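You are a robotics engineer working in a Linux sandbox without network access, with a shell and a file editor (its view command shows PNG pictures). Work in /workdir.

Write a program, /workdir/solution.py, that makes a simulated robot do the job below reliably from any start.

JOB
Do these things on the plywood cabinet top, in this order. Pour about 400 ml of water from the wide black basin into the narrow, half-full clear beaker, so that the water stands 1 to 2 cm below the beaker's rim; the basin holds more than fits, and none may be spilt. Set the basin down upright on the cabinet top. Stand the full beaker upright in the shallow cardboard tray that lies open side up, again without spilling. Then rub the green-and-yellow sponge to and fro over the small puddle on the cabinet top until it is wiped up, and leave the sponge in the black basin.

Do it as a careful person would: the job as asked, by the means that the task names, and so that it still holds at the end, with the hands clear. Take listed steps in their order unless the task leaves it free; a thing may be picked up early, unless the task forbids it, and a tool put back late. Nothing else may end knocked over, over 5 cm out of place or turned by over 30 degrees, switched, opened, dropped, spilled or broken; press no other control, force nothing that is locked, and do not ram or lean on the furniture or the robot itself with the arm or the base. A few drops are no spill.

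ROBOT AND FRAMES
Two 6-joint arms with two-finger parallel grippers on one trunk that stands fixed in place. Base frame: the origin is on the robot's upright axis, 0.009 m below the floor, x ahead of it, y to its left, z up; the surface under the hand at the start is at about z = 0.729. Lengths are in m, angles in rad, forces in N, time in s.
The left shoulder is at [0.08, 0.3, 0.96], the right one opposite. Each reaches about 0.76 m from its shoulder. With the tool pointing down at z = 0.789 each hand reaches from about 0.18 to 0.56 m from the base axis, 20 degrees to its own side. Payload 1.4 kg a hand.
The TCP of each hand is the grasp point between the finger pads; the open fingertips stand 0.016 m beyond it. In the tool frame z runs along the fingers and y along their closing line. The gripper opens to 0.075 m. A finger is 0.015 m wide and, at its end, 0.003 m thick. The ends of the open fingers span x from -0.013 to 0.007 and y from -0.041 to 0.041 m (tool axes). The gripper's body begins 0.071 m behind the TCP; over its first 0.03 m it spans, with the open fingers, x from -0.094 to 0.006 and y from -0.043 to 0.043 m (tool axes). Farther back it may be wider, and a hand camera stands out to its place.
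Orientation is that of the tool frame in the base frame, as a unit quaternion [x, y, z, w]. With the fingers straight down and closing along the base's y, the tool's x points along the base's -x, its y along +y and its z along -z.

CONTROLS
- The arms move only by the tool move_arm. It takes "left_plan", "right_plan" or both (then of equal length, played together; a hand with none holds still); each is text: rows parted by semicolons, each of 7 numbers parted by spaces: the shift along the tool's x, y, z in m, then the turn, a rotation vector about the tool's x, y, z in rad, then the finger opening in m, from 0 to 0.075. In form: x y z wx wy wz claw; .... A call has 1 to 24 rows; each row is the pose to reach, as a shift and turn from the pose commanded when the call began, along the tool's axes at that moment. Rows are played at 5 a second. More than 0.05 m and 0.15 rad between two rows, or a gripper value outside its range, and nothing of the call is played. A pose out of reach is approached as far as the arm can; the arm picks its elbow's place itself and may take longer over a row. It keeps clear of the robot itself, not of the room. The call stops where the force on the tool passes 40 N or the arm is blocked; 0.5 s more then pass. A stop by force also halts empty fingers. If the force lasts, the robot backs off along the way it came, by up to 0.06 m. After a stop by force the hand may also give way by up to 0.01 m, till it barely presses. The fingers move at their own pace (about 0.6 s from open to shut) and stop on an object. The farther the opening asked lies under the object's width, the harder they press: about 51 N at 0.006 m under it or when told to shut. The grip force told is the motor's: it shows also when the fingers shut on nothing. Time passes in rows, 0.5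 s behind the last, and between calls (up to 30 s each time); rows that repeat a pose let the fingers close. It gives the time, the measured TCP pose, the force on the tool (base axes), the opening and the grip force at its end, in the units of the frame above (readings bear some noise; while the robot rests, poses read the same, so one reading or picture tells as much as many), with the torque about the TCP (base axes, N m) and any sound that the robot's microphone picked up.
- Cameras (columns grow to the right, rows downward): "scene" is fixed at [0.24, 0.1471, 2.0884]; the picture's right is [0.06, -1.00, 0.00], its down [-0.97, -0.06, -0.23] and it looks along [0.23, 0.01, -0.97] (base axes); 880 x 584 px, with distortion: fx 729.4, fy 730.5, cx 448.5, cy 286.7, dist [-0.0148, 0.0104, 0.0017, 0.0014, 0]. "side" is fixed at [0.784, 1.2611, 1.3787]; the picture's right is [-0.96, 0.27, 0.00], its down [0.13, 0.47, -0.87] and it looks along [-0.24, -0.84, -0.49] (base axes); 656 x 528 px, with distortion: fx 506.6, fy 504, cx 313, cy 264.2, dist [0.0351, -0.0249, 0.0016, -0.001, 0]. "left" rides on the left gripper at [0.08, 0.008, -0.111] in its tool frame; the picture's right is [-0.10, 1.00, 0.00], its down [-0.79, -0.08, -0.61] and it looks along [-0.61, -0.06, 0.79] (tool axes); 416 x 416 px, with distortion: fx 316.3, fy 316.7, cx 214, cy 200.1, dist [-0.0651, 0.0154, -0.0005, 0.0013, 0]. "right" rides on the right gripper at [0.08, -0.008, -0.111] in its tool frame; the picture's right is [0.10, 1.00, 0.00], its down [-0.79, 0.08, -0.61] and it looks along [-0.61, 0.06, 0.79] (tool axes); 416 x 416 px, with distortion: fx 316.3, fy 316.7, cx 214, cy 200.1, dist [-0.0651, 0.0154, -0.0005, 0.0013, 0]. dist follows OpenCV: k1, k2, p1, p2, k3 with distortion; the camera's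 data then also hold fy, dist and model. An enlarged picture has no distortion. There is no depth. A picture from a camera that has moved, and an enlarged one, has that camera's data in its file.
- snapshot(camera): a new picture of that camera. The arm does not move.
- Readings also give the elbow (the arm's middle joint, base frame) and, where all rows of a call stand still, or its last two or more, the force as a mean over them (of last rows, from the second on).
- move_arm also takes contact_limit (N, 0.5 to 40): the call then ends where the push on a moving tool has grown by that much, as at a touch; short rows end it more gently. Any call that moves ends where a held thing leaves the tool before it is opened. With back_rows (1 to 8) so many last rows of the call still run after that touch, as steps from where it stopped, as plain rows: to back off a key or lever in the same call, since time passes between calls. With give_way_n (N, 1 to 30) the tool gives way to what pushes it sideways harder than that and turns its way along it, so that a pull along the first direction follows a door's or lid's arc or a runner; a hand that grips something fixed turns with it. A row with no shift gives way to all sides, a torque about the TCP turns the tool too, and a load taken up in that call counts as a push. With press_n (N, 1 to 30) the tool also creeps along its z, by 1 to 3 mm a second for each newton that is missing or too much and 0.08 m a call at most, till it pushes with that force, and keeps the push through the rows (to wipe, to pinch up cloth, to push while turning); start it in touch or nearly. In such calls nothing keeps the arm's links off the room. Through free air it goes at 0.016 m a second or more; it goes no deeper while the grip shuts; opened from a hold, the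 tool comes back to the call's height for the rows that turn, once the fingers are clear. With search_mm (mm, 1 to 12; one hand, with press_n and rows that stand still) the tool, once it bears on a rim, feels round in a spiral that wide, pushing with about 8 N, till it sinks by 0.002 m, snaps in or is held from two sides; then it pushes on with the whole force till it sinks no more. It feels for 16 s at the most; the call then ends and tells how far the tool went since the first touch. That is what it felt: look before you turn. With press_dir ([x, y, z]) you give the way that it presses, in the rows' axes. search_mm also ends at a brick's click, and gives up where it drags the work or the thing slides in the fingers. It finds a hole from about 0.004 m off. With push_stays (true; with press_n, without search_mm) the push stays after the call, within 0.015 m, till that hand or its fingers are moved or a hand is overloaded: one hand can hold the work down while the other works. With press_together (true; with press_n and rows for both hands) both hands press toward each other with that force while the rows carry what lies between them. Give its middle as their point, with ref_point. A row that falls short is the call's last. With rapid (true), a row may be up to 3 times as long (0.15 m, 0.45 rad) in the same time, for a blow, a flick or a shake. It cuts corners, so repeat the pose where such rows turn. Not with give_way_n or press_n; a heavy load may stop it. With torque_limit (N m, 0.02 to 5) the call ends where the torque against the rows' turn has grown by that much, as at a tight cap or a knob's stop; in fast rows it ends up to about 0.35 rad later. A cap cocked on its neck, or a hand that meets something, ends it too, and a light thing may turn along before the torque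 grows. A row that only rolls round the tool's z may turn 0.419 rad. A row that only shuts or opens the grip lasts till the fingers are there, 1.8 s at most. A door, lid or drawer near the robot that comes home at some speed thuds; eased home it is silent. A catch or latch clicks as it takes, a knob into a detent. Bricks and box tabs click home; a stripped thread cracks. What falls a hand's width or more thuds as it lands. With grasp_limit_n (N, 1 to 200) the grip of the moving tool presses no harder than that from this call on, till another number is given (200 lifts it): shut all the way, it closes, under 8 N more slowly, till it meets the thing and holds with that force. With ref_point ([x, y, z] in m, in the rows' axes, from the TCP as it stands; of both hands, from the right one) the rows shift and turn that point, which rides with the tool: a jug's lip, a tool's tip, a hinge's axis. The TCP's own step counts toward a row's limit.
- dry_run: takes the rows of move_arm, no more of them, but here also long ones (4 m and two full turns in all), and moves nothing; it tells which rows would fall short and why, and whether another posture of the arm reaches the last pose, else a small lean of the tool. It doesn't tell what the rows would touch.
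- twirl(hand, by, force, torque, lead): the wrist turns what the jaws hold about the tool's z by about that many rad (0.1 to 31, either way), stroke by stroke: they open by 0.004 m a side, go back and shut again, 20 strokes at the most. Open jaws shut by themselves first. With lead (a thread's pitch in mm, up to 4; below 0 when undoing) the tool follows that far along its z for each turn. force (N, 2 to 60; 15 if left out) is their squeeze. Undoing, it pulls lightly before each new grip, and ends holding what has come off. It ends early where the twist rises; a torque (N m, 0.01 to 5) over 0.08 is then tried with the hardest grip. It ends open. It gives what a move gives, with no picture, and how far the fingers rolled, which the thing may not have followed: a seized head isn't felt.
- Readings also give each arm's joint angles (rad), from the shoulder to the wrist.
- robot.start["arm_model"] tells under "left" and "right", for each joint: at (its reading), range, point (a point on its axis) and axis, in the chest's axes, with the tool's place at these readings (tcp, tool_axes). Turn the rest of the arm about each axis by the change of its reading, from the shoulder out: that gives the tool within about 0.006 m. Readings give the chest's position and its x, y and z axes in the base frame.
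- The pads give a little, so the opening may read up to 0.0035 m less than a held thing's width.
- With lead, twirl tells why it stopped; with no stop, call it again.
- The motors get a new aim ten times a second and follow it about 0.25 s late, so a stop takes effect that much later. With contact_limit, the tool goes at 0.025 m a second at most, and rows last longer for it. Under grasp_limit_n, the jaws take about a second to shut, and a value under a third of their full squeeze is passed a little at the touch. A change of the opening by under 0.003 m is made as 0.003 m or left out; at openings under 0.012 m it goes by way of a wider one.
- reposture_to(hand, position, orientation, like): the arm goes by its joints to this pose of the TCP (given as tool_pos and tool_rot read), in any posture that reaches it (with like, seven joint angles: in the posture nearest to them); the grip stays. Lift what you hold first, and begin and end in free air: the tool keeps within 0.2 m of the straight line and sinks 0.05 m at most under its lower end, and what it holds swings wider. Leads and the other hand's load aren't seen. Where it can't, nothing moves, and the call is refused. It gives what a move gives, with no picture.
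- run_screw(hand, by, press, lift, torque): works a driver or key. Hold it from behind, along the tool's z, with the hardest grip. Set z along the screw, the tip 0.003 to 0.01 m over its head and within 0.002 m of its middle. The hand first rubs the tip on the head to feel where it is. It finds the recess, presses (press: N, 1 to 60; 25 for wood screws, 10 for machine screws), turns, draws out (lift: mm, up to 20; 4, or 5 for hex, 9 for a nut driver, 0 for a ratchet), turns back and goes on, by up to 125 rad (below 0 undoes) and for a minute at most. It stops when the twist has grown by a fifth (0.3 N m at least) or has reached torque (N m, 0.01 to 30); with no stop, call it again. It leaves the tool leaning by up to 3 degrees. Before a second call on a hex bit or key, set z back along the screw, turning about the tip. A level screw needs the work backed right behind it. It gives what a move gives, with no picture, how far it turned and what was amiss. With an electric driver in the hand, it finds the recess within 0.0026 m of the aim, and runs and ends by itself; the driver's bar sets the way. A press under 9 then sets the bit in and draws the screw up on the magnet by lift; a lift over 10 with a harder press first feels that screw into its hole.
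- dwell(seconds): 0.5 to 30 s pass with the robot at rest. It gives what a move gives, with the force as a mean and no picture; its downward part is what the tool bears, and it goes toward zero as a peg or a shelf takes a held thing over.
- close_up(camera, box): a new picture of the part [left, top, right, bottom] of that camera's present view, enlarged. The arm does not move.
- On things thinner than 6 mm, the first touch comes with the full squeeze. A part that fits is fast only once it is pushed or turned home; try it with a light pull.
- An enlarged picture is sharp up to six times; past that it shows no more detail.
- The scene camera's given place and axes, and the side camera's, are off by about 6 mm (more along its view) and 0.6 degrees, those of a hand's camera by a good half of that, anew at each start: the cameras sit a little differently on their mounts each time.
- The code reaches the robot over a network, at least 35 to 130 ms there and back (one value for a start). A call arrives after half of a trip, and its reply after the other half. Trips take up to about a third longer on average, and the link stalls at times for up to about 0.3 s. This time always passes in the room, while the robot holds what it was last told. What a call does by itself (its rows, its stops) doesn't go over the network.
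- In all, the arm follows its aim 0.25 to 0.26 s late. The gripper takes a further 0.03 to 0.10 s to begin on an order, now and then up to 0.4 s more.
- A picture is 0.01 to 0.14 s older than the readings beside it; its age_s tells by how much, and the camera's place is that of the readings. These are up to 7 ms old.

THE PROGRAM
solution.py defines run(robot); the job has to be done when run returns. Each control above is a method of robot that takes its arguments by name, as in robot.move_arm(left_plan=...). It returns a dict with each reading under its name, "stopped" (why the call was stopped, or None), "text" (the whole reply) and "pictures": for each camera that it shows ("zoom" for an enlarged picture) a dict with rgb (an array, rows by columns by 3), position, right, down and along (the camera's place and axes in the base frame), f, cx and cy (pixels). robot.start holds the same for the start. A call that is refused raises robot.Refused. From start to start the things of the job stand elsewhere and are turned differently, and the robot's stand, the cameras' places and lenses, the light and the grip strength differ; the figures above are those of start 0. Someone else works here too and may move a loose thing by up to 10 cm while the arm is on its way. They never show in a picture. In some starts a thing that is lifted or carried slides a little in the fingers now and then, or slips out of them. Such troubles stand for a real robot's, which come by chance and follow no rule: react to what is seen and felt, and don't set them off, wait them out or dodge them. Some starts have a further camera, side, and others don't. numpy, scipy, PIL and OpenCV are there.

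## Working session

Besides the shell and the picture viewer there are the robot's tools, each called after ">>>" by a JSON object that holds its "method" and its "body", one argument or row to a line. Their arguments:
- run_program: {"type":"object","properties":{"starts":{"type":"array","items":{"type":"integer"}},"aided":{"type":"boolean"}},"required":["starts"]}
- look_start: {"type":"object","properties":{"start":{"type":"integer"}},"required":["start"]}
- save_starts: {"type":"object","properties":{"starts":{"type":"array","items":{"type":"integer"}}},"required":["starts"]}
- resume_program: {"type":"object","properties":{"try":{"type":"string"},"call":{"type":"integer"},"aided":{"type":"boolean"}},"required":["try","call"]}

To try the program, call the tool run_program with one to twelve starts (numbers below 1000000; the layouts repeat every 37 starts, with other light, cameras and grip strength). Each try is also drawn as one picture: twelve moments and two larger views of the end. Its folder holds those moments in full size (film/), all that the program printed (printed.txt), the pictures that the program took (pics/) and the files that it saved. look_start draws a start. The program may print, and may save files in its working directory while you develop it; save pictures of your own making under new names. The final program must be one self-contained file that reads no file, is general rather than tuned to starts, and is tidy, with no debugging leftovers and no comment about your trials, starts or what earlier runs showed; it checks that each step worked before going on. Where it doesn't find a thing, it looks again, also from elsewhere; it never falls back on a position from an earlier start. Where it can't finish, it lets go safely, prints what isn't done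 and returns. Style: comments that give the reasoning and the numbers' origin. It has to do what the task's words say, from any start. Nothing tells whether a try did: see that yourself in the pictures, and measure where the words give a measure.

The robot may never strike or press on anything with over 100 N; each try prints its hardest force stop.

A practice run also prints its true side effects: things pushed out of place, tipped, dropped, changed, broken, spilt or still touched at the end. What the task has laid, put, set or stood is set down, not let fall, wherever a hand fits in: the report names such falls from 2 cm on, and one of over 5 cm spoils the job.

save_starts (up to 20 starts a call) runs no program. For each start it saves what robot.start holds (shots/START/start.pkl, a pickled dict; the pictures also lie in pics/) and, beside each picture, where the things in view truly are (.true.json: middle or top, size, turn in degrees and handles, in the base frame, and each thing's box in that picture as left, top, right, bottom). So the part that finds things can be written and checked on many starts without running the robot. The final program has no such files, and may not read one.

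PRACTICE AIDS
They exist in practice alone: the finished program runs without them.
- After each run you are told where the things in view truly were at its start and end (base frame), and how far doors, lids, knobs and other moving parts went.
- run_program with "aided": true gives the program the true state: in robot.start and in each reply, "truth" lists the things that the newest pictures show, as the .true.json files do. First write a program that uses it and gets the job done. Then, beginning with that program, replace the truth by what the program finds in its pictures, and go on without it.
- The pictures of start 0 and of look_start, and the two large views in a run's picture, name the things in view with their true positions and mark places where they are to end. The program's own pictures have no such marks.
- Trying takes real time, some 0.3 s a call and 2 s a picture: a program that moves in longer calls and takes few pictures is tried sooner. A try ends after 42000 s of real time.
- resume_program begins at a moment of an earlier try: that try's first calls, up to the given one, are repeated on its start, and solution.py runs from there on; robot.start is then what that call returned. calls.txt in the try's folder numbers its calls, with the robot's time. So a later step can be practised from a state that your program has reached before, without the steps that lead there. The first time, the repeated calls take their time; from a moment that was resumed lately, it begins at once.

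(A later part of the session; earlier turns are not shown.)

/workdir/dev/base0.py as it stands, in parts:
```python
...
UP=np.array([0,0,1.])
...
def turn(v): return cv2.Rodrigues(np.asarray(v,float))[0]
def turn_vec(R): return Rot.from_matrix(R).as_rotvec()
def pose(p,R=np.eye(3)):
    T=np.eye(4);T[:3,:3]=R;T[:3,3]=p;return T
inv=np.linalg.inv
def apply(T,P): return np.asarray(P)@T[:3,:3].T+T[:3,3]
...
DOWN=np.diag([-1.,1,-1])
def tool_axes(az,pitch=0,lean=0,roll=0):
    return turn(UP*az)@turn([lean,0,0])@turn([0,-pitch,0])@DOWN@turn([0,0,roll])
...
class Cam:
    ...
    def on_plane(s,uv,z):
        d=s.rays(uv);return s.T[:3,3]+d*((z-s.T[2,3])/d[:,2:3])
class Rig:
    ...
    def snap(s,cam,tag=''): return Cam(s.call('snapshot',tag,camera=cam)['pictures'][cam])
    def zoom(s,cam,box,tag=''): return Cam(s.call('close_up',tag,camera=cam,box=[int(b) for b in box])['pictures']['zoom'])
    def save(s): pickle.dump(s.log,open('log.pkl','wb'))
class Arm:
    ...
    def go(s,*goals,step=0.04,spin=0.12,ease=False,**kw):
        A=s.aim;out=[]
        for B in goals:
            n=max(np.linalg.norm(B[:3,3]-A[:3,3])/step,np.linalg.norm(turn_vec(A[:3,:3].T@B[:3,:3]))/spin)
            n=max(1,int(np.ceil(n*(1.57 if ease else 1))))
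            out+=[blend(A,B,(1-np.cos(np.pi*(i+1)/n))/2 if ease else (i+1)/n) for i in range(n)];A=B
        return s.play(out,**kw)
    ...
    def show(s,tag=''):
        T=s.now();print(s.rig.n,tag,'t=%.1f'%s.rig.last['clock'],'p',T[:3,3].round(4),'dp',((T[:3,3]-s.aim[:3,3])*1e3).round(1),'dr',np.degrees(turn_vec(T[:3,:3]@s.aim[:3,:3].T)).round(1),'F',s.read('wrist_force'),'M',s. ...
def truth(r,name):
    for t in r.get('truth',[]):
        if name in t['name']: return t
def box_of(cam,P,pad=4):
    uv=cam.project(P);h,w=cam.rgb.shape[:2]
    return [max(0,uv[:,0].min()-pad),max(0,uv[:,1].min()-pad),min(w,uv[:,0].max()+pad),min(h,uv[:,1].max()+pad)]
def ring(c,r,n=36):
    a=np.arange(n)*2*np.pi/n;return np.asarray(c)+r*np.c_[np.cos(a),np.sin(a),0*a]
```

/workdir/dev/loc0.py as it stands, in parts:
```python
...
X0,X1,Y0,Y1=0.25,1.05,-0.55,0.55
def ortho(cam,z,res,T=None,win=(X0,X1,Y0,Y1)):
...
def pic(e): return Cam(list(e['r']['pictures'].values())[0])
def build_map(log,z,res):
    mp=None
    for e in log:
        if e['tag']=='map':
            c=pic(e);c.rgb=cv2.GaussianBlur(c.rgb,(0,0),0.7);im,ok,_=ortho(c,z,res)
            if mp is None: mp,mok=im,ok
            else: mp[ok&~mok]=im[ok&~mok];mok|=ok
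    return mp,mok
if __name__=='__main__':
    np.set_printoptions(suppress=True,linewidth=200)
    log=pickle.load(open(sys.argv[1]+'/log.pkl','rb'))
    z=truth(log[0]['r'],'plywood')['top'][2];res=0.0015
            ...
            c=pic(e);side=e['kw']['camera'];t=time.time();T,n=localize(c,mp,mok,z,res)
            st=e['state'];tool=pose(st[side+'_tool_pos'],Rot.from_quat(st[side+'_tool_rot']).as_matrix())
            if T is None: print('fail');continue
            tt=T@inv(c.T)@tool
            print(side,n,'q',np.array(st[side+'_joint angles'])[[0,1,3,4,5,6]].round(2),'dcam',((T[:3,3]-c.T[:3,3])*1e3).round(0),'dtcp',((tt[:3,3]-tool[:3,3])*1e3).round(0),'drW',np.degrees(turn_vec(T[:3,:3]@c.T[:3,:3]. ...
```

View /workdir/dev/sh0.png

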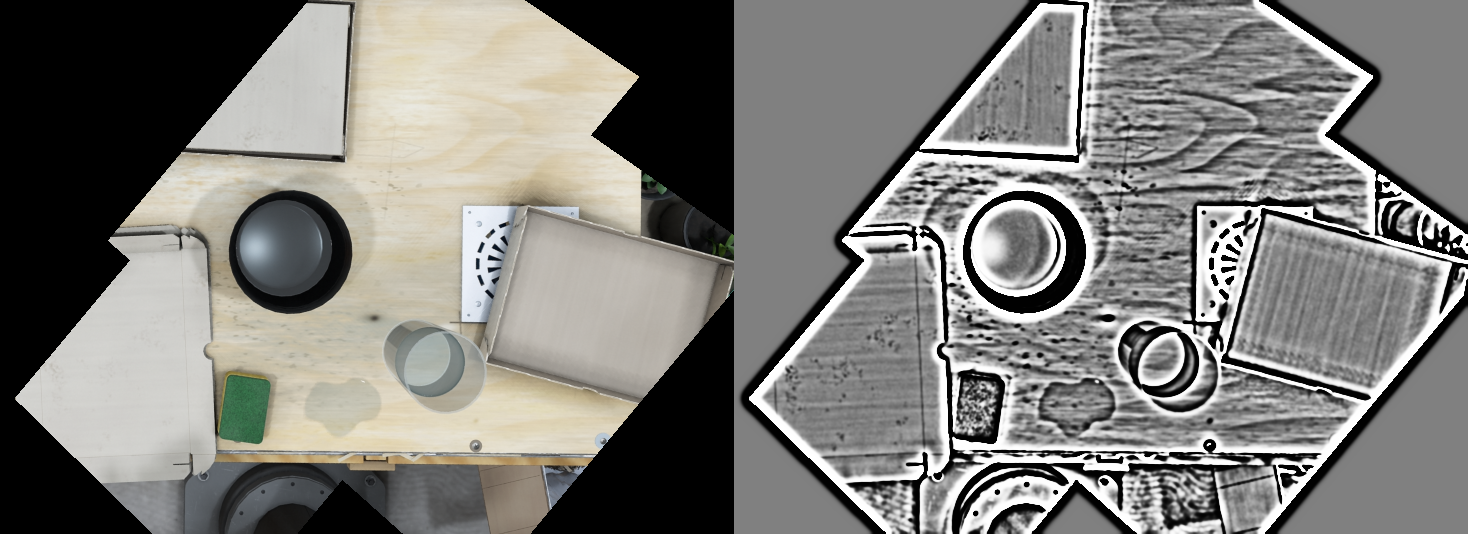

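```bash
cd /workdir/dev; cat > loc1.py <<'E'
from loc0 import *
from scipy.optimize import least_squares
def feat(im,ok):
    g=np.log(im.astype(np.float32)+20)@np.array([0.2,0.3,0.5],np.float32)
    lum=im.astype(np.float32).mean(-1)
    w=(ok&(lum>0.5*np.percentile(lum[ok],80))).astype(np.uint8)
    w=cv2.erode(w,np.ones((5,5),np.uint8)).astype(np.float32)
    b=lambda s: cv2.GaussianBlur(g*w,(0,0),s)/(cv2.GaussianBlur(w,(0,0),s)+1e-6)
    d=(b(1.0)-b(3))*w
    return np.tanh(d/0.02),w>0
def localize(cam,mp,mok,z,res,pivot,verbose=False):
    T=cam.T.copy();fm,wm=feat(mp,mok);x=np.zeros(6)
    def make(x):
        R=turn(x[:3]);return pose(pivot-R@pivot+x[3:],R)@cam.T
    for srch,thr in ((40,4.0),(10,1.5),(4,0.7),(3,0.5)):
        im,ok,uv=ortho(cam,z,res,T);f,w=feat(im,ok);h=14
        obj=[];img=[];src=[]
        for i in range(h+srch,f.shape[0]-h-srch,10):
            for j in range(h+srch,f.shape[1]-h-srch,10):
                if w[i-h:i+h+1,j-h:j+h+1].mean()<0.8 or not mok[i,j]: continue
                if np.hypot(X0+i*res-T[0,3],Y0+j*res-T[1,3])>2.0*(T[2,3]-z): continue
                r=cv2.matchTemplate(fm[i-h-srch:i+h+srch+1,j-h-srch:j+h+srch+1],f[i-h:i+h+1,j-h:j+h+1],cv2.TM_CCOEFF_NORMED)
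                a,b=np.unravel_index(r.argmax(),r.shape)
                if r[a,b]<0.5 or min(a,b)==0 or max(a,b)==2*srch: continue
                da=(r[a-1,b]-r[a+1,b])/(2*(r[a-1,b]+r[a+1,b]-2*r[a,b])-1e-9);db=(r[a,b-1]-r[a,b+1])/(2*(r[a,b-1]+r[a,b+1]-2*r[a,b])-1e-9)
                obj.append([X0+(i+a+da-srch)*res,Y0+(j+b+db-srch)*res,z]);img.append(uv[i,j]);src.append([X0+i*res,Y0+j*res])
        if len(obj)<8: return None,0,0
        obj=np.array(obj);img=np.array(img,float);src=np.array(src)
        if srch>20: M,inl=cv2.estimateAffine2D(src/res,obj[:,:2]/res,method=cv2.RANSAC,ransacReprojThreshold=thr)
        else: M,inl=cv2.findHomography(src/res,obj[:,:2]/res,cv2.RANSAC,thr)
        inl=inl.ravel()>0
        rays=cam.rays(img[inl])@cam.T[:3,:3]
        def err(x):
            T=make(x);d=rays@T[:3,:3].T;P=T[:3,3]+d*((z-T[2,3])/d[:,2:])
            return np.r_[((P-obj[inl])[:,:2]/res/thr*2).ravel(),x[:3]/0.07,x[3:]/0.015]
        s=least_squares(err,x,loss='soft_l1');x=s.x;T=make(x)
        if verbose: print('   ',len(obj),inl.sum(),(np.abs(s.fun[:-6]).mean()*thr/2).round(2))
    sd=np.sqrt(np.diag(inv(s.jac.T@s.jac)))
    return T,inl.sum(),np.degrees(sd[:3].max())
def report(path,verbose=False):
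    np.set_printoptions(suppress=True,linewidth=200)
    log=pickle.load(open(path+'/log.pkl','rb'))
    z=truth(log[0]['r'],'plywood')['top'][2];res=0.0015
    mp,mok=build_map(log,z,res);out=[]
    for e in log:
        if e['tag']=='cal':
            c=pic(e);side=e['kw']['camera'];t=time.time()
            st=e['state'];tool=pose(st[side+'_tool_pos'],Rot.from_quat(st[side+'_tool_rot']).as_matrix())
            T,n,sd=localize(c,mp,mok,z,res,tool[:3,3],verbose)
            if T is None: print('fail');continue
            tt=T@inv(c.T)@tool
            q=np.array(st[side+'_joint angles'])[[0,1,3,4,5,6]]
            out.append((side,q,c.T,T,tool,n))
            print(side[0],n,'%.2f'%sd,'q',q.round(2),'dtcp',((tt[:3,3]-tool[:3,3])*1e3).round(0),'drW',np.degrees(turn_vec(T[:3,:3]@c.T[:3,:3].T)).round(1),'drT',np.degrees(turn_vec(tool[:3,:3].T@tt[:3,:3])).round(1))
    return out
if __name__=='__main__': report(sys.argv[1])
E
time python3 loc1.py ../runs/004_start19
```

```text
l 205 0.02 q [ 0.25  0.33  1.36  1.1   1.57 -0.  ] dtcp [-4.  7.  2.] drW [-1.3 -3.   1.3] drT [ 0.  -3.2 -1.4]
l 303 0.02 q [ 0.42  0.74  0.73  1.54  1.57 -0.02] dtcp [-5.  4. -1.] drW [-1.1 -2.9  1.5] drT [-0.4 -3.1 -1.5]
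l 264 0.02 q [ 0.47  0.54  1.06  1.26  1.61 -1.46] dtcp [-7.  2.  3.] drW [-1.3 -2.5  1.1] drT [-2.8 -0.  -1.2]
l 219 0.06 q [ 0.44  0.41  1.29  1.17  1.6  -2.05] dtcp [-6.  3.  5.] drW [-1.4 -2.5  1.3] drT [-2.4  1.5 -1.4]
l 230 0.05 q [ 0.45  0.41  1.29  1.17  1.6  -2.05] dtcp [-6.  5.  4.] drW [-1.5 -2.4  1.4] drT [-2.4  1.4 -1.5]
l 213 0.04 q [ 0.42  0.5   1.01  1.52  1.63 -1.66] dtcp [-5.  3.  2.] drW [-1.3 -2.7  1.1] drT [-2.9  0.3 -1.3]
l 252 0.02 q [ 0.46  0.05  1.77  0.69  1.5  -1.6 ] dtcp [-8.  5.  9.] drW [-1.8 -2.   1.1] drT [-2.7  0.2 -1.1]
r 272 0.02 q [ 0.25  0.34  1.33  1.12  1.57 -0.01] dtcp [-13.   7.   5.] drW [ 2.6 -4.4 -2.6] drT [-0.4 -4.9  3. ]
r 321 0.01 q [ 0.41  0.74  0.75  1.53  1.58 -0.02] dtcp [-5. 10. -1.] drW [ 2.5 -4.  -3.2] drT [-0.2 -4.6  3.2]
r 180 0.03 q [ 0.46  0.54  1.06  1.26  1.61 -1.46] dtcp [-10.  12.  10.] drW [ 2.7 -3.7 -2.7] drT [ 4.4 -0.5  3. ]
r 154 0.06 q [ 0.44  0.4   1.31  1.16  1.6  -2.05] dtcp [-9. 13. 13.] drW [ 2.6 -4.1 -2.8] drT [4.1 2.4 3. ]
r 149 0.06 q [ 0.44  0.4   1.31  1.16  1.6  -2.05] dtcp [-9. 12. 12.] drW [ 2.6 -4.1 -3. ] drT [4.1 2.5 3.1]
r 155 0.04 q [ 0.41  0.48  1.03  1.52  1.63 -1.66] dtcp [-8. 12.  7.] drW [ 2.3 -4.3 -2.7] drT [4.6 0.3 3. ]
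r 102 0.09 q [ 0.46  0.04  1.77  0.69  1.5  -1.59] dtcp [-14.   9.  16.] drW [ 3.2 -3.5 -2.5] drT [4.7 0.5 2.5]
real	0m12.546s
user	0m11.980s
sys	0m0.699s
```

```bash
cd /workdir/dev; cat > kin.py <<'E'
LO=np.array([-2.58,-1.536,0.035,-1.536,-1.536,-2.059]);HI=np.array([2.58,2.059,3.054,1.536,1.536,2.059])
def rx(a): return turn([a,0,0])
def ry(a): return turn([0,a,0])
def rz(a): return turn([0,0,a])
W2T=np.array([0.044,0,0.1663])
def fk(q,sg,points=False):
    R=rz(q[0]);p0=np.array([0.06,0.3*sg,0.96]);p=p0+R@[0.02,0,0];P=[p0,p];A=[UP,R[:,1],R[:,1],R[:,1]]
    for a,l in zip(q[1:4],([0,0,0.264],[-0.06,0,0.245],[0,0,0.074])):
        R=R@ry(a);p=p+R@l;P.append(p)
    A.append(R[:,0]);R=R@rx(q[4]);A.append(R[:,2]);R=R@rz(q[5]);P.append(p)
    T=pose(p+R@W2T,R)
    return (T,np.array(P),np.array(A)) if points else T
def ik(T,sg):
    w=T[:3,3]-T[:3,:3]@W2T-[0.06,0.3*sg,0.96]
    q0=np.arctan2(w[1],w[0]);M=rz(-q0)@T[:3,:3]
    pitch=np.arctan2(M[0,2],M[2,2])%(2*np.pi);q4=-np.arcsin(np.clip(M[1,2],-1,1));q5=np.arctan2(M[1,0],M[1,1])
    r=np.hypot(w[0],w[1])-0.02-0.074*np.sin(pitch);h=w[2]-0.074*np.cos(pitch)
    a,b=0.264,np.hypot(0.06,0.245);c=(r*r+h*h-a*a-b*b)/(2*a*b)
    if abs(c)>1: return None
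    bend=np.arccos(c);q1=np.arctan2(r,h)-np.arctan2(b*np.sin(bend),a+b*c);q2=bend+np.arctan2(0.06,0.245)
    return np.array([q0,q1,q2,pitch-q1-q2,q4,q5])
def margin(T,sg):
    q=ik(T,sg)
    return -1 if q is None else min((q-LO).min(),(HI-q).min(),(q[2]-0.24)/2)
E
cat > e2.py <<'E'
def run(robot):
    g=Rig(robot);st=robot.start;L,R=g.L,g.R
    sc=Cam(st['pictures']['scene']);rad=np.radians;rng=np.random.default_rng(1)
    try:
        for A,sg in ((L,1),(R,-1)):
            A.go(pose([0.33,0.42*sg,1.0],tool_axes(rad(20*sg),rad(25))))
        for c in ([0.55,0.15,0.72],[0.55,-0.2,0.72],[0.8,0,0.72]): g.zoom('scene',box_of(sc,ring(c,0.22)),'map')
        for A,sg in ((L,1),(R,-1)):
            n=0
            while n<14:
                p=rng.uniform([0.4,-0.1,0.93],[0.62,0.25,1.05])*[1,sg,1]
                az=np.arctan2(p[1]-0.3*sg,p[0]-0.06)
                G=pose(p,tool_axes(az,rad(rng.uniform(-10,60)),rad(rng.uniform(-45,45)),rad(rng.uniform(-100,100))))
                if margin(G,sg)<0.15: continue
                C=G@A.mount
                if C[2,2]>-0.35: continue
                hit=C[:3,3]+C[:3,2]*(0.72-C[2,3])/C[2,2]
                if np.linalg.norm(hit[:2]-[0.65,0])>0.2: continue
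                q0,q1=ik(A.aim,sg),ik(G,sg)
                path=[fk(q0+(q1-q0)*s,sg) for s in np.linspace(0,1,8)[1:]]
                if min(T[2,3] for T in path)<0.92: continue
                A.go(*path);g.snap(A.side,'cal');n+=1
            G=pose([0.33,0.42*sg,1.0],tool_axes(rad(20*sg),rad(25)));q0,q1=ik(A.aim,sg),ik(G,sg)
            A.go(*[fk(q0+(q1-q0)*s,sg) for s in np.linspace(0,1,8)[1:]]);A.show()
    finally: g.save()
E
cat base0.py kin.py e2.py > ../solution.py; cat base0.py kin.py > bk.py; python3 -c "
from bk import *
log=pickle.load(open('../runs/004_start19/log.pkl','rb'))
for e in log[10::6]:
  for side,sg in(('left',1),('right',-1)):
    st=e['state'];T=pose(st[side+'_tool_pos'],Rot.from_quat(st[side+'_tool_rot']).as_matrix())
    print(ik(T,sg).round(3),st[side+'_joint angles'],np.abs(fk(ik(T,sg),sg)-T).max().round(6))
"
```

```text
[ 0.424 -0.136  1.901  0.944  0.02   0.06 ] [-0.424, -0.138, 0.0, 1.902, 0.942, 1.552, -0.061] 0.0
[-0.414 -0.142  1.896  0.954 -0.017 -0.056] [-0.414, -0.143, 0.0, 1.897, 0.953, 1.553, -0.056] 0.0
[-0.467  0.544  1.063  1.26  -0.036  1.463] [0.466, 0.543, 0.0, 1.063, 1.258, 1.606, -1.463] 0.0
[-0.414 -0.143  1.898  0.954 -0.017 -0.056] [-0.414, -0.143, 0.0, 1.897, 0.955, 1.555, -0.056] 0.0
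[-0.448  0.41   1.287  1.17  -0.029  2.046] [0.447, 0.408, 0.0, 1.288, 1.168, 1.599, -2.047] 0.0
[-0.414 -0.143  1.898  0.954 -0.017 -0.056] [-0.414, -0.143, 0.0, 1.897, 0.955, 1.555, -0.056] 0.0
[-0.143  0.745  0.297  1.303  0.332  1.356] [0.143, 0.745, 0.0, 0.295, 1.304, 1.237, -1.354] 0.0
[ 0.247  0.344  1.327  1.119 -0.003 -0.013] [0.248, 0.344, 0.0, 1.328, 1.119, 1.569, -0.014] 0.0
[-0.143  0.741  0.306  1.298  0.331  1.356] [0.143, 0.747, 0.0, 0.295, 1.304, 1.237, -1.354] 0.0
[ 0.437  0.398  1.308  1.154  0.025 -2.052] [0.438, 0.4, 0.0, 1.306, 1.157, 1.597, -2.049] 0.0
[-0.143  0.746  0.296  1.303  0.331  1.355] [0.143, 0.747, 0.0, 0.295, 1.304, 1.237, -1.354] 0.0
[ 0.409  0.484  1.032  1.52   0.062 -1.655] [0.408, 0.485, 0.0, 1.028, 1.524, 1.632, -1.655] 0.0
```

>>> {"method": "run_program", "body": {
  "starts": [19,35],
  "aided": true
}}

```text
start 19: the program ran to its end; ended at 108 s after 66 calls; force stops 0; side effects: sponge was laid on the spill, not wiped over it; picture: runs/005_start19/film.png
truly, at the start (base frame, m): black plastic basin middle [0.686, 0.126, 0.781], turned -115.0 degrees; milky plastic beaker middle [0.529, -0.079, 0.797], turned 28.0 degrees; plywood cabinet top top [0.728, 0.196, 0.727], turned -90.0 degrees; hollow top [0.595, -0.356, 0.731], turned -15.0 degrees; sponge middle [0.447, 0.178, 0.744]; left side wall middle [0.483, -0.327, 0.747], turned to 82.4 degrees (shut 90.0, open 0.0); near end wall middle [0.352, 0.364, 0.738], turned to -8.5 degrees (shut 90.0, open 0.0); near left corner tab middle [0.362, 0.238, 0.738], turned to 0.0 degrees (shut 92.0, open 0.0); near end wall middle [0.351, 0.361, 0.733], turned to 0.0 degrees (shut 90.0, open 0.0); near left corner tab middle [0.363,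 0.236, 0.733], turned to -0.0 degrees (shut 92.0, open 0.0); near end wall middle [0.352, 0.362, 0.731], turned to 0.0 degrees (shut 90.0, open 0.0); near left corner tab middle [0.361, 0.236, 0.731], turned to -0.0 degrees (shut 92.0, open 0.0); near left corner tab middle [0.358, 0.239, 0.728], turned to 0.0 degrees (shut 92.0, open 0.0); near end wall middle [0.349, 0.365, 0.728], turned to 0.0 degrees (shut 90.0, open 0.0); left side wall middle [0.528, 0.246, 0.738], turned to -8.5 degrees (shut 90.0, open 0.0); flat tray blank middle [0.521, 0.373, 0.735], turned 93.0 degrees
truly, at the end (base frame, m): black plastic basin middle [0.686, 0.126, 0.781], turned -115.0 degrees; milky plastic beaker middle [0.529, -0.079, 0.797], turned 28.0 degrees; plywood cabinet top top [0.728, 0.196, 0.727], turned -90.0 degrees; hollow top [0.595, -0.356, 0.731], turned -15.0 degrees; sponge middle [0.447, 0.178, 0.744]; near right corner tab middle [0.348, 0.49, 0.738], turned to 0.0 degrees (shut 92.0, open 0.0); near end wall middle [0.352, 0.364, 0.738], turned to -8.5 degrees (shut 90.0, open 0.0); near right corner tab middle [0.346, 0.487, 0.733], turned to -0.0 degrees (shut 92.0, open 0.0); near end wall middle [0.351, 0.361, 0.733], turned to 0.0 degrees (shut 90.0, open 0.0); near right corner tab middle [0.347, 0.491, 0.728], turned to 0.0 degrees (shut 92.0, open 0.0); near left corner tab middle [0.341, 0.575, 0.748], turned to 0.0 degrees (shut 92.0, open 0.0); near left corner tab middle [0.341, 0.57, 0.744], turned to -0.0 degrees (shut 92.0, open 0.0); near left corner tab middle [0.455, -0.486, 0.744], turned to 89.2 degrees (shut 92.0, open 0.0); near left corner tab middle [0.333, 0.582, 0.742], turned to -0.0 degrees (shut 92.0, open 0.0); left side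 wall middle [0.483, -0.327, 0.747], turned to 82.4 degrees (shut 90.0, open 0.0); near left corner tab middle [0.362, 0.238, 0.738], turned to 0.0 degrees (shut 92.0, open 0.0)
truly, parts that move: left side wall turns from 90 (shut) to 0 (open) degrees: 82.4 at the start, 82.4 to 82.4 on the way, 82.4 at the end; near end wall turns from 90 (shut) to 0 (open) degrees: -8.5 at the start, -8.5 to -8.5 on the way, -8.5 at the end; near left corner tab turns from 92 (shut) to 0 (open) degrees: 0 at the start, 0 to 0 on the way, 0 at the end; near end wall turns from 90 (shut) to 0 (open) degrees: 0 at the start, 0 to 0 on the way, 0 at the end; near left corner tab turns from 92 (shut) to 0 (open) degrees: -0 at the start, -0 to -0 on the way, -0 at the end; near end wall turns from 90 (shut) to 0 (open) degrees: 0 at the start, 0 to 0 on the way, 0 at the end; near left corner tab turns from 92 (shut) to 0 (open) degrees: -0 at the start, -0 to -0 on the way, -0 at the end; near left corner tab turns from 92 (shut) to 0 (open) degrees: 0 at the start, 0 to 0 on the way, 0 at the end
36  t=57.1 p [0.3325 0.4221 0.9991] dp [ 2.5  2.1 -0.9] dr [ 0.4 -0.3  0. ] F [1.5 0.5 1.4] M [ 0.09 -0.02 -0.03] o 0.0751 0.0
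66  t=108.2 p [ 0.3324 -0.4191  1.    ] dp [2.4 0.9 0. ] dr [-0.5 -0.1  0.2] F [-0.6  1.1 -2. ] M [-0.08 -0.1   0.02] o 0.0751 0.0

start 35: the program ran to its end; ended at 108 s after 66 calls; force stops 0; side effects: sponge was laid on the spill, not wiped over it; picture: runs/005_start35/film.png
truly, at the start (base frame, m): black plastic basin middle [0.668, 0.216, 0.769], turned -87.0 degrees; milky plastic beaker middle [0.537, 0.032, 0.785], turned 177.0 degrees; plywood cabinet top top [0.716, 0.325, 0.715], turned -86.0 degrees; hollow top [0.741, -0.193, 0.719], turned -89.0 degrees; sponge middle [0.447, 0.277, 0.732]; near left corner tab middle [0.348, 0.34, 0.726], turned to 0.0 degrees (shut 92.0, open 0.0); near left corner tab middle [0.349, 0.337, 0.721], turned to -0.0 degrees (shut 92.0, open 0.0); near left corner tab middle [0.348, 0.337, 0.719], turned to -0.0 degrees (shut 92.0, open 0.0); near left corner tab middle [0.344, 0.341, 0.716], turned to 0.0 degrees (shut 92.0, open 0.0); left side wall middle [0.513, 0.36, 0.726], turned to -8.5 degrees (shut 90.0, open 0.0); left side wall middle [0.514, 0.359, 0.721], turned to -0.0 degrees (shut 90.0, open 0.0); left side wall middle [0.513, 0.356, 0.719], turned to -0.0 degrees (shut 90.0, open 0.0); left side wall middle [0.51, 0.359, 0.716], turned to -0.0 degrees (shut 90.0, open 0.0); near right corner tab middle [0.582, -0.299, 0.736], turned to 89.2 degrees (shut 92.0, open 0.0); near end wall middle [0.329, 0.464, 0.726], turned to -8.5 degrees (shut 90.0, open 0.0); near end wall middle [0.328, 0.462, 0.721], turned to 0.0 degrees (shut 90.0, open 0.0)
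truly, at the end (base frame, m): black plastic basin middle [0.668, 0.216, 0.769], turned -87.0 degrees; milky plastic beaker middle [0.537, 0.032, 0.785], turned 177.0 degrees; plywood cabinet top top [0.716, 0.325, 0.715], turned -86.0 degrees; hollow top [0.741, -0.193, 0.719], turned -89.0 degrees; sponge middle [0.447, 0.277, 0.732]; near end wall middle [0.329, 0.464, 0.726], turned to -8.5 degrees (shut 90.0, open 0.0); near end wall middle [0.328, 0.462, 0.721], turned to 0.0 degrees (shut 90.0, open 0.0); near left corner tab middle [0.348, 0.34, 0.726], turned to 0.0 degrees (shut 92.0, open 0.0); near right corner tab middle [0.315, 0.589, 0.726], turned to 0.0 degrees (shut 92.0, open 0.0); near right corner tab middle [0.314, 0.587, 0.721], turned to -0.0 degrees (shut 92.0, open 0.0); near right corner tab middle [0.314, 0.591, 0.716], turned to 0.0 degrees (shut 92.0, open 0.0); flat tray blank middle [0.496, 0.486, 0.723], turned 98.0 degrees; left side wall middle [0.513, 0.36, 0.726], turned to -8.5 degrees (shut 90.0, open 0.0); left side wall middle [0.514, 0.359, 0.721], turned to -0.0 degrees (shut 90.0, open 0.0); left side wall middle [0.513, 0.356, 0.719], turned to -0.0 degrees (shut 90.0, open 0.0); near left corner tab middle [0.302, 0.674, 0.736], turned to 0.0 degrees (shut 92.0, open 0.0)
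truly, parts that move: near left corner tab turns from 92 (shut) to 0 (open) degrees: 0 at the start, 0 to 0 on the way, 0 at the end; near left corner tab turns from 92 (shut) to 0 (open) degrees: -0 at the start, -0 to -0 on the way, -0 at the end; near left corner tab turns from 92 (shut) to 0 (open) degrees: -0 at the start, -0 to -0 on the way, -0 at the end; near left corner tab turns from 92 (shut) to 0 (open) degrees: 0 at the start, 0 to 0 on the way, 0 at the end; left side wall turns from 90 (shut) to 0 (open) degrees: -8.5 at the start, -8.5 to -8.5 on the way, -8.5 at the end; left side wall turns from 90 (shut) to 0 (open) degrees: -0 at the start, -0 to -0 on the way, -0 at the end; left side wall turns from 90 (shut) to 0 (open) degrees: -0 at the start, -0 to -0 on the way, -0 at the end; left side wall turns from 90 (shut) to 0 (open) degrees: -0 at the start, -0 to -0 on the way, -0 at the end
36  t=56.9 p [0.3334 0.4224 1.0006] dp [3.4 2.4 0.6] dr [ 0.5 -0.6 -0.5] F [4.2 0.4 1.7] M [0.07 0.   0.01] o 0.075 0.1
66  t=107.8 p [ 0.3337 -0.4215  1.0006] dp [ 3.7 -1.5  0.6] dr [-0.4 -0.1  0.5] F [ 5.9 -0.8  2.8] M [ 0.05  0.02 -0.02] o 0.075 0.1
```

```bash
cd /workdir/dev; cat > fitm.py <<'E'
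from loc1 import *
from bk import *
import io,contextlib,os
np.set_printoptions(suppress=True,linewidth=200)
for path in sys.argv[1:]:
    f=path.replace('/','_').strip('._')+'.cal'
    if not os.path.exists(f):
        with contextlib.redirect_stdout(io.StringIO()): pickle.dump(report(path),open(f,'wb'))
    out=pickle.load(open(f,'rb'));print(path,[o[5] for o in out])
    out=[o for o in out if o[5]>60]
    def se(x): return pose(x[3:6],turn(x[:3]))
    C=pose([0.55,0,0.72])
    for name,sj,sb,sc in (('joints',0.06,1e-6,1e-6),('joints+base',0.06,0.01,1e-6),('joints+compl',0.06,1e-6,0.05)):
        def res(x,raw=False):
            W=C@se(x[:6])@inv(C);E=[]
            for side,q,cT,T,tool,n in out:
                sg=1 if side=='left' else -1;a=x[7:30] if sg==1 else x[30:53]
                q=ik(tool,sg);_,P,A=fk(q,sg,True)
                ms=[((P[1]+P[2])/2,1.4,1),((P[2]+P[3])/2,1.0,2),(P[4],0.8,3),(apply(tool,[-.044,0,-.11]),0.8,4)]
                tq=np.array([sum(m*np.cross(p-P[j],[0,0,-9.8])@A[j] for p,m,k in ms if k>=j) for j in range(5)])/[1,8,5,1,0.4]
                M=W@pose([0.06,0.3*sg,0.92])@se(a[12:18])@pose([-0.06,-0.3*sg,-0.92])@fk(q+a[:6]+np.r_[tq*a[18:23],0],sg)@inv(tool)@cT@se(a[6:12])
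                M[:3,3]=C[:3,3]+(M[:3,3]-C[:3,3])*(1+x[6])
                tm=M@inv(cT)@tool;tt=T@inv(cT)@tool
                E.append(np.r_[np.degrees(turn_vec(tt[:3,:3]@tm[:3,:3].T)),(tt[:3,3]-tm[:3,3])*1e3])
            E=np.array(E)
            if raw: return E
            pa=np.r_[[sj]*6,[0.006]*3,[0.003]*3,[sb]*6,[sc]*5]
            return np.r_[(E/[.2,.2,.2,1,1,1]).ravel(),x[:7]/[.003,.003,.01,.015,.015,.01,.007],x[7:30]/pa,x[30:]/pa]
        s=least_squares(res,np.zeros(53),loss='soft_l1',x_scale='jac');E=res(s.x,True)
        print(name,'rms',np.sqrt((E**2).mean(0)).round(2),'max',np.abs(E).max(0).round(1))
        print('  W',np.degrees(s.x[:3]).round(2),(s.x[3:7]*1e3).round(1))
        for a in (s.x[7:30],s.x[30:]): print('  dq',np.degrees(a[:6]).round(2),'mount',np.degrees(a[6:9]).round(2),(a[9:12]*1e3).round(1),'base',np.degrees(a[12:15]).round(1),(a[15:18]*1e3).round(0),'c',np.degrees(a[18:]).round(2))
E
python3 fitm.py ../runs/005_start19 ../runs/005_start35 | sed 's/np.int64//g'
```

```text
../runs/005_start19 [(177), (180), (326), (193), (210), (152), (340), (201), (252), (259), (155), (106), (270), (263), (365), (394), (327), (202), (314), (186), (356), (226), (140), (419), (367), (246), (172), (306)]
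joints rms [0.17 0.12 0.15 1.27 1.06 1.24] max [0.3 0.3 0.4 4.6 2.2 3. ]
  W [-0.06  0.04 -1.03] [-21.7   1.9   0.6  -0.5]
  dq [ 0.64 -0.02 -0.09 -2.8  -0.36 -1.62] mount [-0.11  0.06 -0.02] [ 1.6 -0.8  1.3] base [-0.  0.  0.] [ 0.  0. -0.] c [-0.  0.  0. -0.  0.]
  dq [ 0.45 -0.49  0.85 -5.15 -0.15  2.34] mount [-0.12  0.13  0.24] [-3.1 -2.2 -4.7] base [0. 0. 0.] [-0. -0.  0.] c [-0.  0. -0. -0.  0.]
joints+base rms [0.13 0.09 0.13 1.51 0.9  0.83] max [0.3 0.2 0.3 4.5 2.1 2.3]
  W [-0.01 -0.03 -0.25] [-19.1   7.    2.8  -4.9]
  dq [-0.58  0.57 -0.6  -2.64 -0.55 -1.99] mount [-0.18 -0.02 -0.09] [ 1.6 -1.6  0.8] base [-0.1 -0.2 -0. ] [ 1.  6. -1.] c [0. 0. 0. 0. 0.]
  dq [ 0.04  0.41  0.37 -5.31  0.02  2.59] mount [-0.13  0.18  0.32] [-3.4 -3.4 -3.6] base [ 0.1 -0.2  0. ] [-9. -3.  4.] c [-0.  0. -0. -0.  0.]
joints+compl rms [0.14 0.15 0.15 1.26 0.92 0.78] max [0.4 0.3 0.4 4.7 2.  2.5]
  W [ 0.01 -0.01 -0.93] [-19.4   2.2  -1.7  -1. ]
  dq [ 0.6  -1.3  -0.19 -2.5  -0.25 -1.6 ] mount [-0.08  0.07 -0.02] [ 1.6 -0.7  1.3] base [-0. -0.  0.] [ 0.  0. -0.] c [-0.    0.64  0.26  0.08  0.12]
  dq [ 0.61 -2.2   1.76 -4.86  0.03  2.54] mount [-0.05  0.15  0.28] [-3.2 -2.  -4.4] base [0. 0. 0.] [-0. -0.  0.] c [ 0.    0.91 -0.64  0.29  0.18]
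../runs/005_start35 [(209), (244), (207), (180), (174), (109), (217), (233), (270), (205), (171), (231), (258), (182), (181), (222), (161), (153), (189), (219), (131), (208), (134), (187), (211), (234), (232), (213)]
joints rms [0.22 0.13 0.16 0.68 1.26 1.01] max [1.  0.4 0.5 1.5 4.4 2.4]
  W [-0.01 -0.08  1.85] [-2.2 22.1  1.6 -3.7]
  dq [-2.16  0.06 -0.62 -3.17 -1.33  1.4 ] mount [-0.12 -0.02 -0.  ] [ 0.2  2.1 -5.1] base [ 0.  0. -0.] [-0. -0.  0.] c [0. 0. 0. 0. 0.]
  dq [-1.82 -0.29  0.6   0.19  0.37 -1.18] mount [-0.21  0.15  0.08] [0.3 0.1 8.7] base [-0. -0. -0.] [ 0.  0. -0.] c [-0.  0.  0.  0.  0.]
joints+base rms [0.22 0.13 0.17 0.5  1.33 0.93] max [1.  0.5 0.4 1.2 4.9 2.2]
  W [ 0.   -0.01  0.17] [-1.3  6.2  0.6 -4.2]
  dq [-0.37  0.06 -0.4  -3.59 -1.25  1.43] mount [-0.09 -0.01  0.  ] [ 0.1  1.9 -4.6] base [ 0.1  0.1 -0. ] [-11.   1.   3.] c [-0.  0.  0.  0.  0.]
  dq [-0.08 -0.43  0.35  0.61  0.23 -1.07] mount [-0.21  0.18  0.1 ] [0.2 0.5 7.8] base [-0.2 -0.2 -0. ] [ 9.  1. -3.] c [-0.  0.  0.  0.  0.]
joints+compl rms [0.21 0.12 0.16 0.57 1.28 0.91] max [1.  0.4 0.4 1.8 4.5 2.6]
  W [ 0.   -0.24  1.87] [-1.1 21.5  2.1 -4.2]
  dq [-2.06 -0.75  0.35 -3.23 -1.18  1.44] mount [-0.02 -0.    0.  ] [ 0.3  1.8 -4.3] base [ 0. -0. -0.] [-0. -0.  0.] c [ 0.    0.49 -0.77  0.47  0.34]
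  dq [-1.73 -0.66 -0.35  0.37  0.37 -1.06] mount [-0.11  0.17  0.1 ] [ 0.2 -0.2  9.3] base [-0. -0. -0.] [ 0.  0. -0.] c [-0.    0.26  0.7   0.26  0.25]
```

```bash
cd /workdir/dev; cat > tips.py <<'E'
from bk import *
from scipy import ndimage
np.set_printoptions(suppress=True,linewidth=200)
def tips(gray,side):
    out=[]
    for u in (130,297):
        w=gray[130:200,u-35:u+35].astype(float)
        lo,hi=np.percentile(w,3),np.percentile(w[:25],30)
        if hi<130 or np.percentile(w[:15],2)<110: return None
        w=cv2.resize(w,None,fx=4,fy=4,interpolation=cv2.INTER_CUBIC)
        lab,n=ndimage.label(w<(lo+hi)/2);k=np.bincount(lab[-1])[1:].argmax()+1
        v,uu=np.nonzero(lab==k);m=v<v.min()+32
        if m.sum()>1500: return None
        out.append([(uu[m].mean()+.5)/4-.5+u-35,(v[m].mean()+.5)/4-.5+130])
    return np.array(out)
A={'left':[],'right':[]}
for s in range(40):
    st=pickle.load(open(f'../shots/{s}/start.pkl','rb'))
    for side in A:
        c=Cam(st['pictures'][side]);t=tips(c.rgb.mean(-1),side)
        if t is None: continue
        tool=pose(st[side+'_tool_pos'],Rot.from_quat(st[side+'_tool_rot']).as_matrix())
        c.T=inv(tool)@c.T;P=c.on_plane(t,0.0135);A[side].append(P.ravel()*1e3)
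        if s in(19,35): print(s,side,t.round(1).ravel(),(P*1e3).round(1).ravel())
    if s<2: print(c.T.round(4))
for side in A: a=np.array(A[side]);print(side,len(a),a.mean(0).round(2),np.median(a,0).round(2),a.std(0).round(2),(a[:,4]-a[:,1]).std())
log=pickle.load(open('../runs/004_start19/log.pkl','rb'))
c=[Cam(e['r']['pictures']['zoom']) for e in log if e['tag']=='basin'][0]
lab,n=ndimage.label(ndimage.binary_fill_holes(c.rgb.mean(-1)<100));m=lab==lab[292,440]
ct=cv2.findContours(m.astype(np.uint8),cv2.RETR_EXTERNAL,cv2.CHAIN_APPROX_NONE)[0][0][:,0]
P=c.on_plane(ct,0.834)[:,:2];cen=(P.max(0)+P.min(0))/2;d=P-cen;a=np.degrees(np.arctan2(d[:,1],d[:,0]))+115;r=np.hypot(*d.T)
print(cen,[(k,round(float(r[np.abs((a-k+180)%360-180)<7.5].mean()*1e3),1)) for k in range(0,360,15)])
E
python3 tips.py
```

```text
[[-0.1098  0.7841  0.6109  0.3174]
 [ 0.9939  0.0912  0.0616 -0.3069]
 [-0.0074  0.614  -0.7893  0.9959]
 [ 0.      0.      0.      1.    ]]
[[ 0.0999 -0.7872 -0.6086  0.0803]
 [ 0.995   0.0787  0.0616 -0.0072]
 [-0.0006 -0.6117  0.7911 -0.1115]
 [ 0.      0.      0.      1.    ]]
left 9 [  8.73 -41.07  13.5    7.68  40.62  13.5 ] [  9.15 -41.06  13.5    6.95  40.44  13.5 ] [4.03 4.18 0.   3.04 1.93 0.  ] 4.464336036679405
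right 4 [  2.59 -41.62  13.5    5.03  41.52  13.5 ] [  2.29 -41.61  13.5    3.95  38.25  13.5 ] [1.5  2.   0.   3.54 7.07 0.  ] 6.839528485603725
[0.68350637 0.13238092] [(0, 85.4), (15, 85.4), (30, 85.3), (45, 85.1), (60, 85.0), (75, 85.0), (90, 84.9), (105, 85.0), (120, 85.4), (135, 85.8), (150, 85.0), (165, 85.1), (180, 85.1), (195, 85.3), (210, 85.4), (225, 85.5), (240, 85.6), (255, 85.7), (270, 85.7), (285, 85.8), (300, 85.8), (315, 85.7), (330, 85.7), (345, 85.6)]
```

```bash
cd /workdir/dev; df -h . | tail -1; ls ../runs/005_start19/pics | wc -l; cat > reach.py <<'E'
from bk import *
import json
rad=np.radians
def grasp(r,h,lean,psi,depth,way):
    # vessel frame: grip wall at +y*way ; tool pitched toward +x
    R=rx(-way*lean)@ry(-psi)@DOWN
    return pose(np.array([0,way*r,h])+rx(-way*lean)@[0.01,0,-depth],R)
for name,r,h,lean,sg in(('basin',0.081,0.107,rad(10),1),('beaker',0.054,0.14,rad(2.5),-1)):
  for way in(1,-1):
    for psi in(0,15,25,35,45):
        G=grasp(r,h,lean,rad(psi),0.03,way);best=(0,0)
        for a in range(-180,180,10):
            for d in np.arange(0.45,0.9,0.01):
                if d>best[0] and margin(pose([0.06+d,0.3*sg,0.72],rz(rad(a)))@G,sg)>0.12 and margin(pose([0.06+d,0.3*sg,0.77],rz(rad(a)))@G,sg)>0.12: best=(round(float(d),2),a)
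        print(name,way,psi,best,end=' | ')
        if name=='basin':
          for K in([0.547,0.022],[0.516,-0.105],[0.444,-0.039],[0.6,-0.15]):
            ok=[]
            for b in range(-180,180,10):
                m=min(margin(pose([*K,0.72+0.175],rz(rad(b)))@pose([0,way*0.025,0],rx(way*rad(t)))@pose([0,way*0.085,-0.107])@G,sg) for t in(20,35,50,65))
                if m>0.15: ok.append(b)
            print(ok and (ok[0],ok[-1],len(ok)),end=' ')
        print()
E
python3 reach.py
```

```text
/dev/vda        252G  1.7G   80G   3% /
70
basin 1 0 (0.64, 110) | [] [] [] [] 
basin 1 15 (0.63, 100) | [] [] [] [] 
basin 1 25 (0.64, 80) | [] [] (-40, -30, 2) [] 
basin 1 35 (0.66, 70) | (-30, -20, 2) [] (-50, -20, 4) [] 
basin 1 45 (0.69, 50) | (-40, 0, 5) (-40, -30, 2) (-60, 0, 7) [] 
basin -1 0 (0.64, -100) | [] [] [] [] 
basin -1 15 (0.63, -80) | [] [] [] [] 
basin -1 25 (0.64, -50) | [] [] (-50, -40, 2) [] 
basin -1 35 (0.66, -40) | (-40, -30, 2) [] (-70, -30, 5) [] 
basin -1 45 (0.69, -30) | (-60, -20, 5) (-60, -50, 2) (-80, -20, 7) [] 
beaker 1 0 (0.57, 110) | 
beaker 1 15 (0.56, 60) | 
beaker 1 25 (0.59, 50) | 
beaker 1 35 (0.62, 50) | 
beaker 1 45 (0.66, 30) | 
beaker -1 0 (0.57, -100) | 
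beaker -1 15 (0.56, -90) | 
beaker -1 25 (0.59, -50) | 
beaker -1 35 (0.62, -30) | 
beaker -1 45 (0.66, -20) | 
```

```bash
cd /workdir/dev; cat > reach2.py <<'E'
from bk import *
rad=np.radians
def grasp(r,h,lean,psi,depth,way):
    R=rx(-way*lean)@ry(-psi)@DOWN
    return pose(np.array([0,way*r,h])+rx(-way*lean)@[0.01,0,-depth],R)
sg=1
for way in(1,-1):
  for psi in(20,30,40):
    G=grasp(0.081,0.107,rad(10),rad(psi),0.03,way)
    print('way',way,'psi',psi,end=': ')
    for lip in (20,0,-20,-45,-135,180):   # lip azimuth in vessel frame (grip at +90*way)
        la=rad(lip*way);best=None
        for d in np.arange(0.5,0.85,0.02):
            ok=[b for b in range(-180,180,10) if min(margin(pose([0.06+d,0.3,0.72+0.175+(0.09 if t==0 else 0.03 if t==20 else 0)],rz(rad(b)))@pose([-0.025,0,0],ry(rad(t)))@pose([-0.085,0,-0.107],rz(-la))@G,sg) for t in(20,35,50,65))>0.15]
            if ok: best=(round(float(d),2),ok[0],ok[-1])
            if abs(d-0.56)<0.005: typ=ok and (ok[0],ok[-1])
        print(lip,best,typ,end=' | ')
    print()
E
python3 reach2.py
```

```text
way 1 psi 20: 20 (0.6, 90, 100) (80, 110) | 0 (0.6, 90, 90) (90, 90) | -20 None [] | -45 None [] | -135 (0.58, -90, -80) (-100, -80) | 180 (0.6, -110, -100) (-140, -100) | 
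way 1 psi 30: 20 (0.62, 90, 90) (70, 110) | 0 (0.58, 90, 90) (80, 90) | -20 None [] | -45 None [] | -135 (0.62, -90, -80) (-110, -80) | 180 (0.62, -120, -100) (-160, -110) | 
way 1 psi 40: 20 (0.62, 80, 90) (70, 100) | 0 (0.56, 80, 80) (80, 80) | -20 None [] | -45 None [] | -135 (0.66, -90, -80) (-130, -80) | 180 (0.64, -130, -120) (-180, -160) | 
way -1 psi 20: 20 (0.6, -100, -90) (-110, -80) | 0 (0.6, -90, -90) (-90, -90) | -20 None [] | -45 None [] | -135 (0.58, 80, 90) (80, 100) | 180 (0.6, 100, 110) (100, 140) | 
way -1 psi 30: 20 (0.62, -90, -90) (-110, -70) | 0 (0.58, -90, -90) (-90, -80) | -20 None [] | -45 None [] | -135 (0.62, 80, 90) (80, 110) | 180 (0.62, 100, 120) (110, 160) | 
way -1 psi 40: 20 (0.62, -90, -80) (-100, -70) | 0 (0.56, -80, -80) (-80, -80) | -20 None [] | -45 None [] | -135 (0.66, 80, 90) (80, 130) | 180 (0.64, 120, 130) (-180, 170) | 
```

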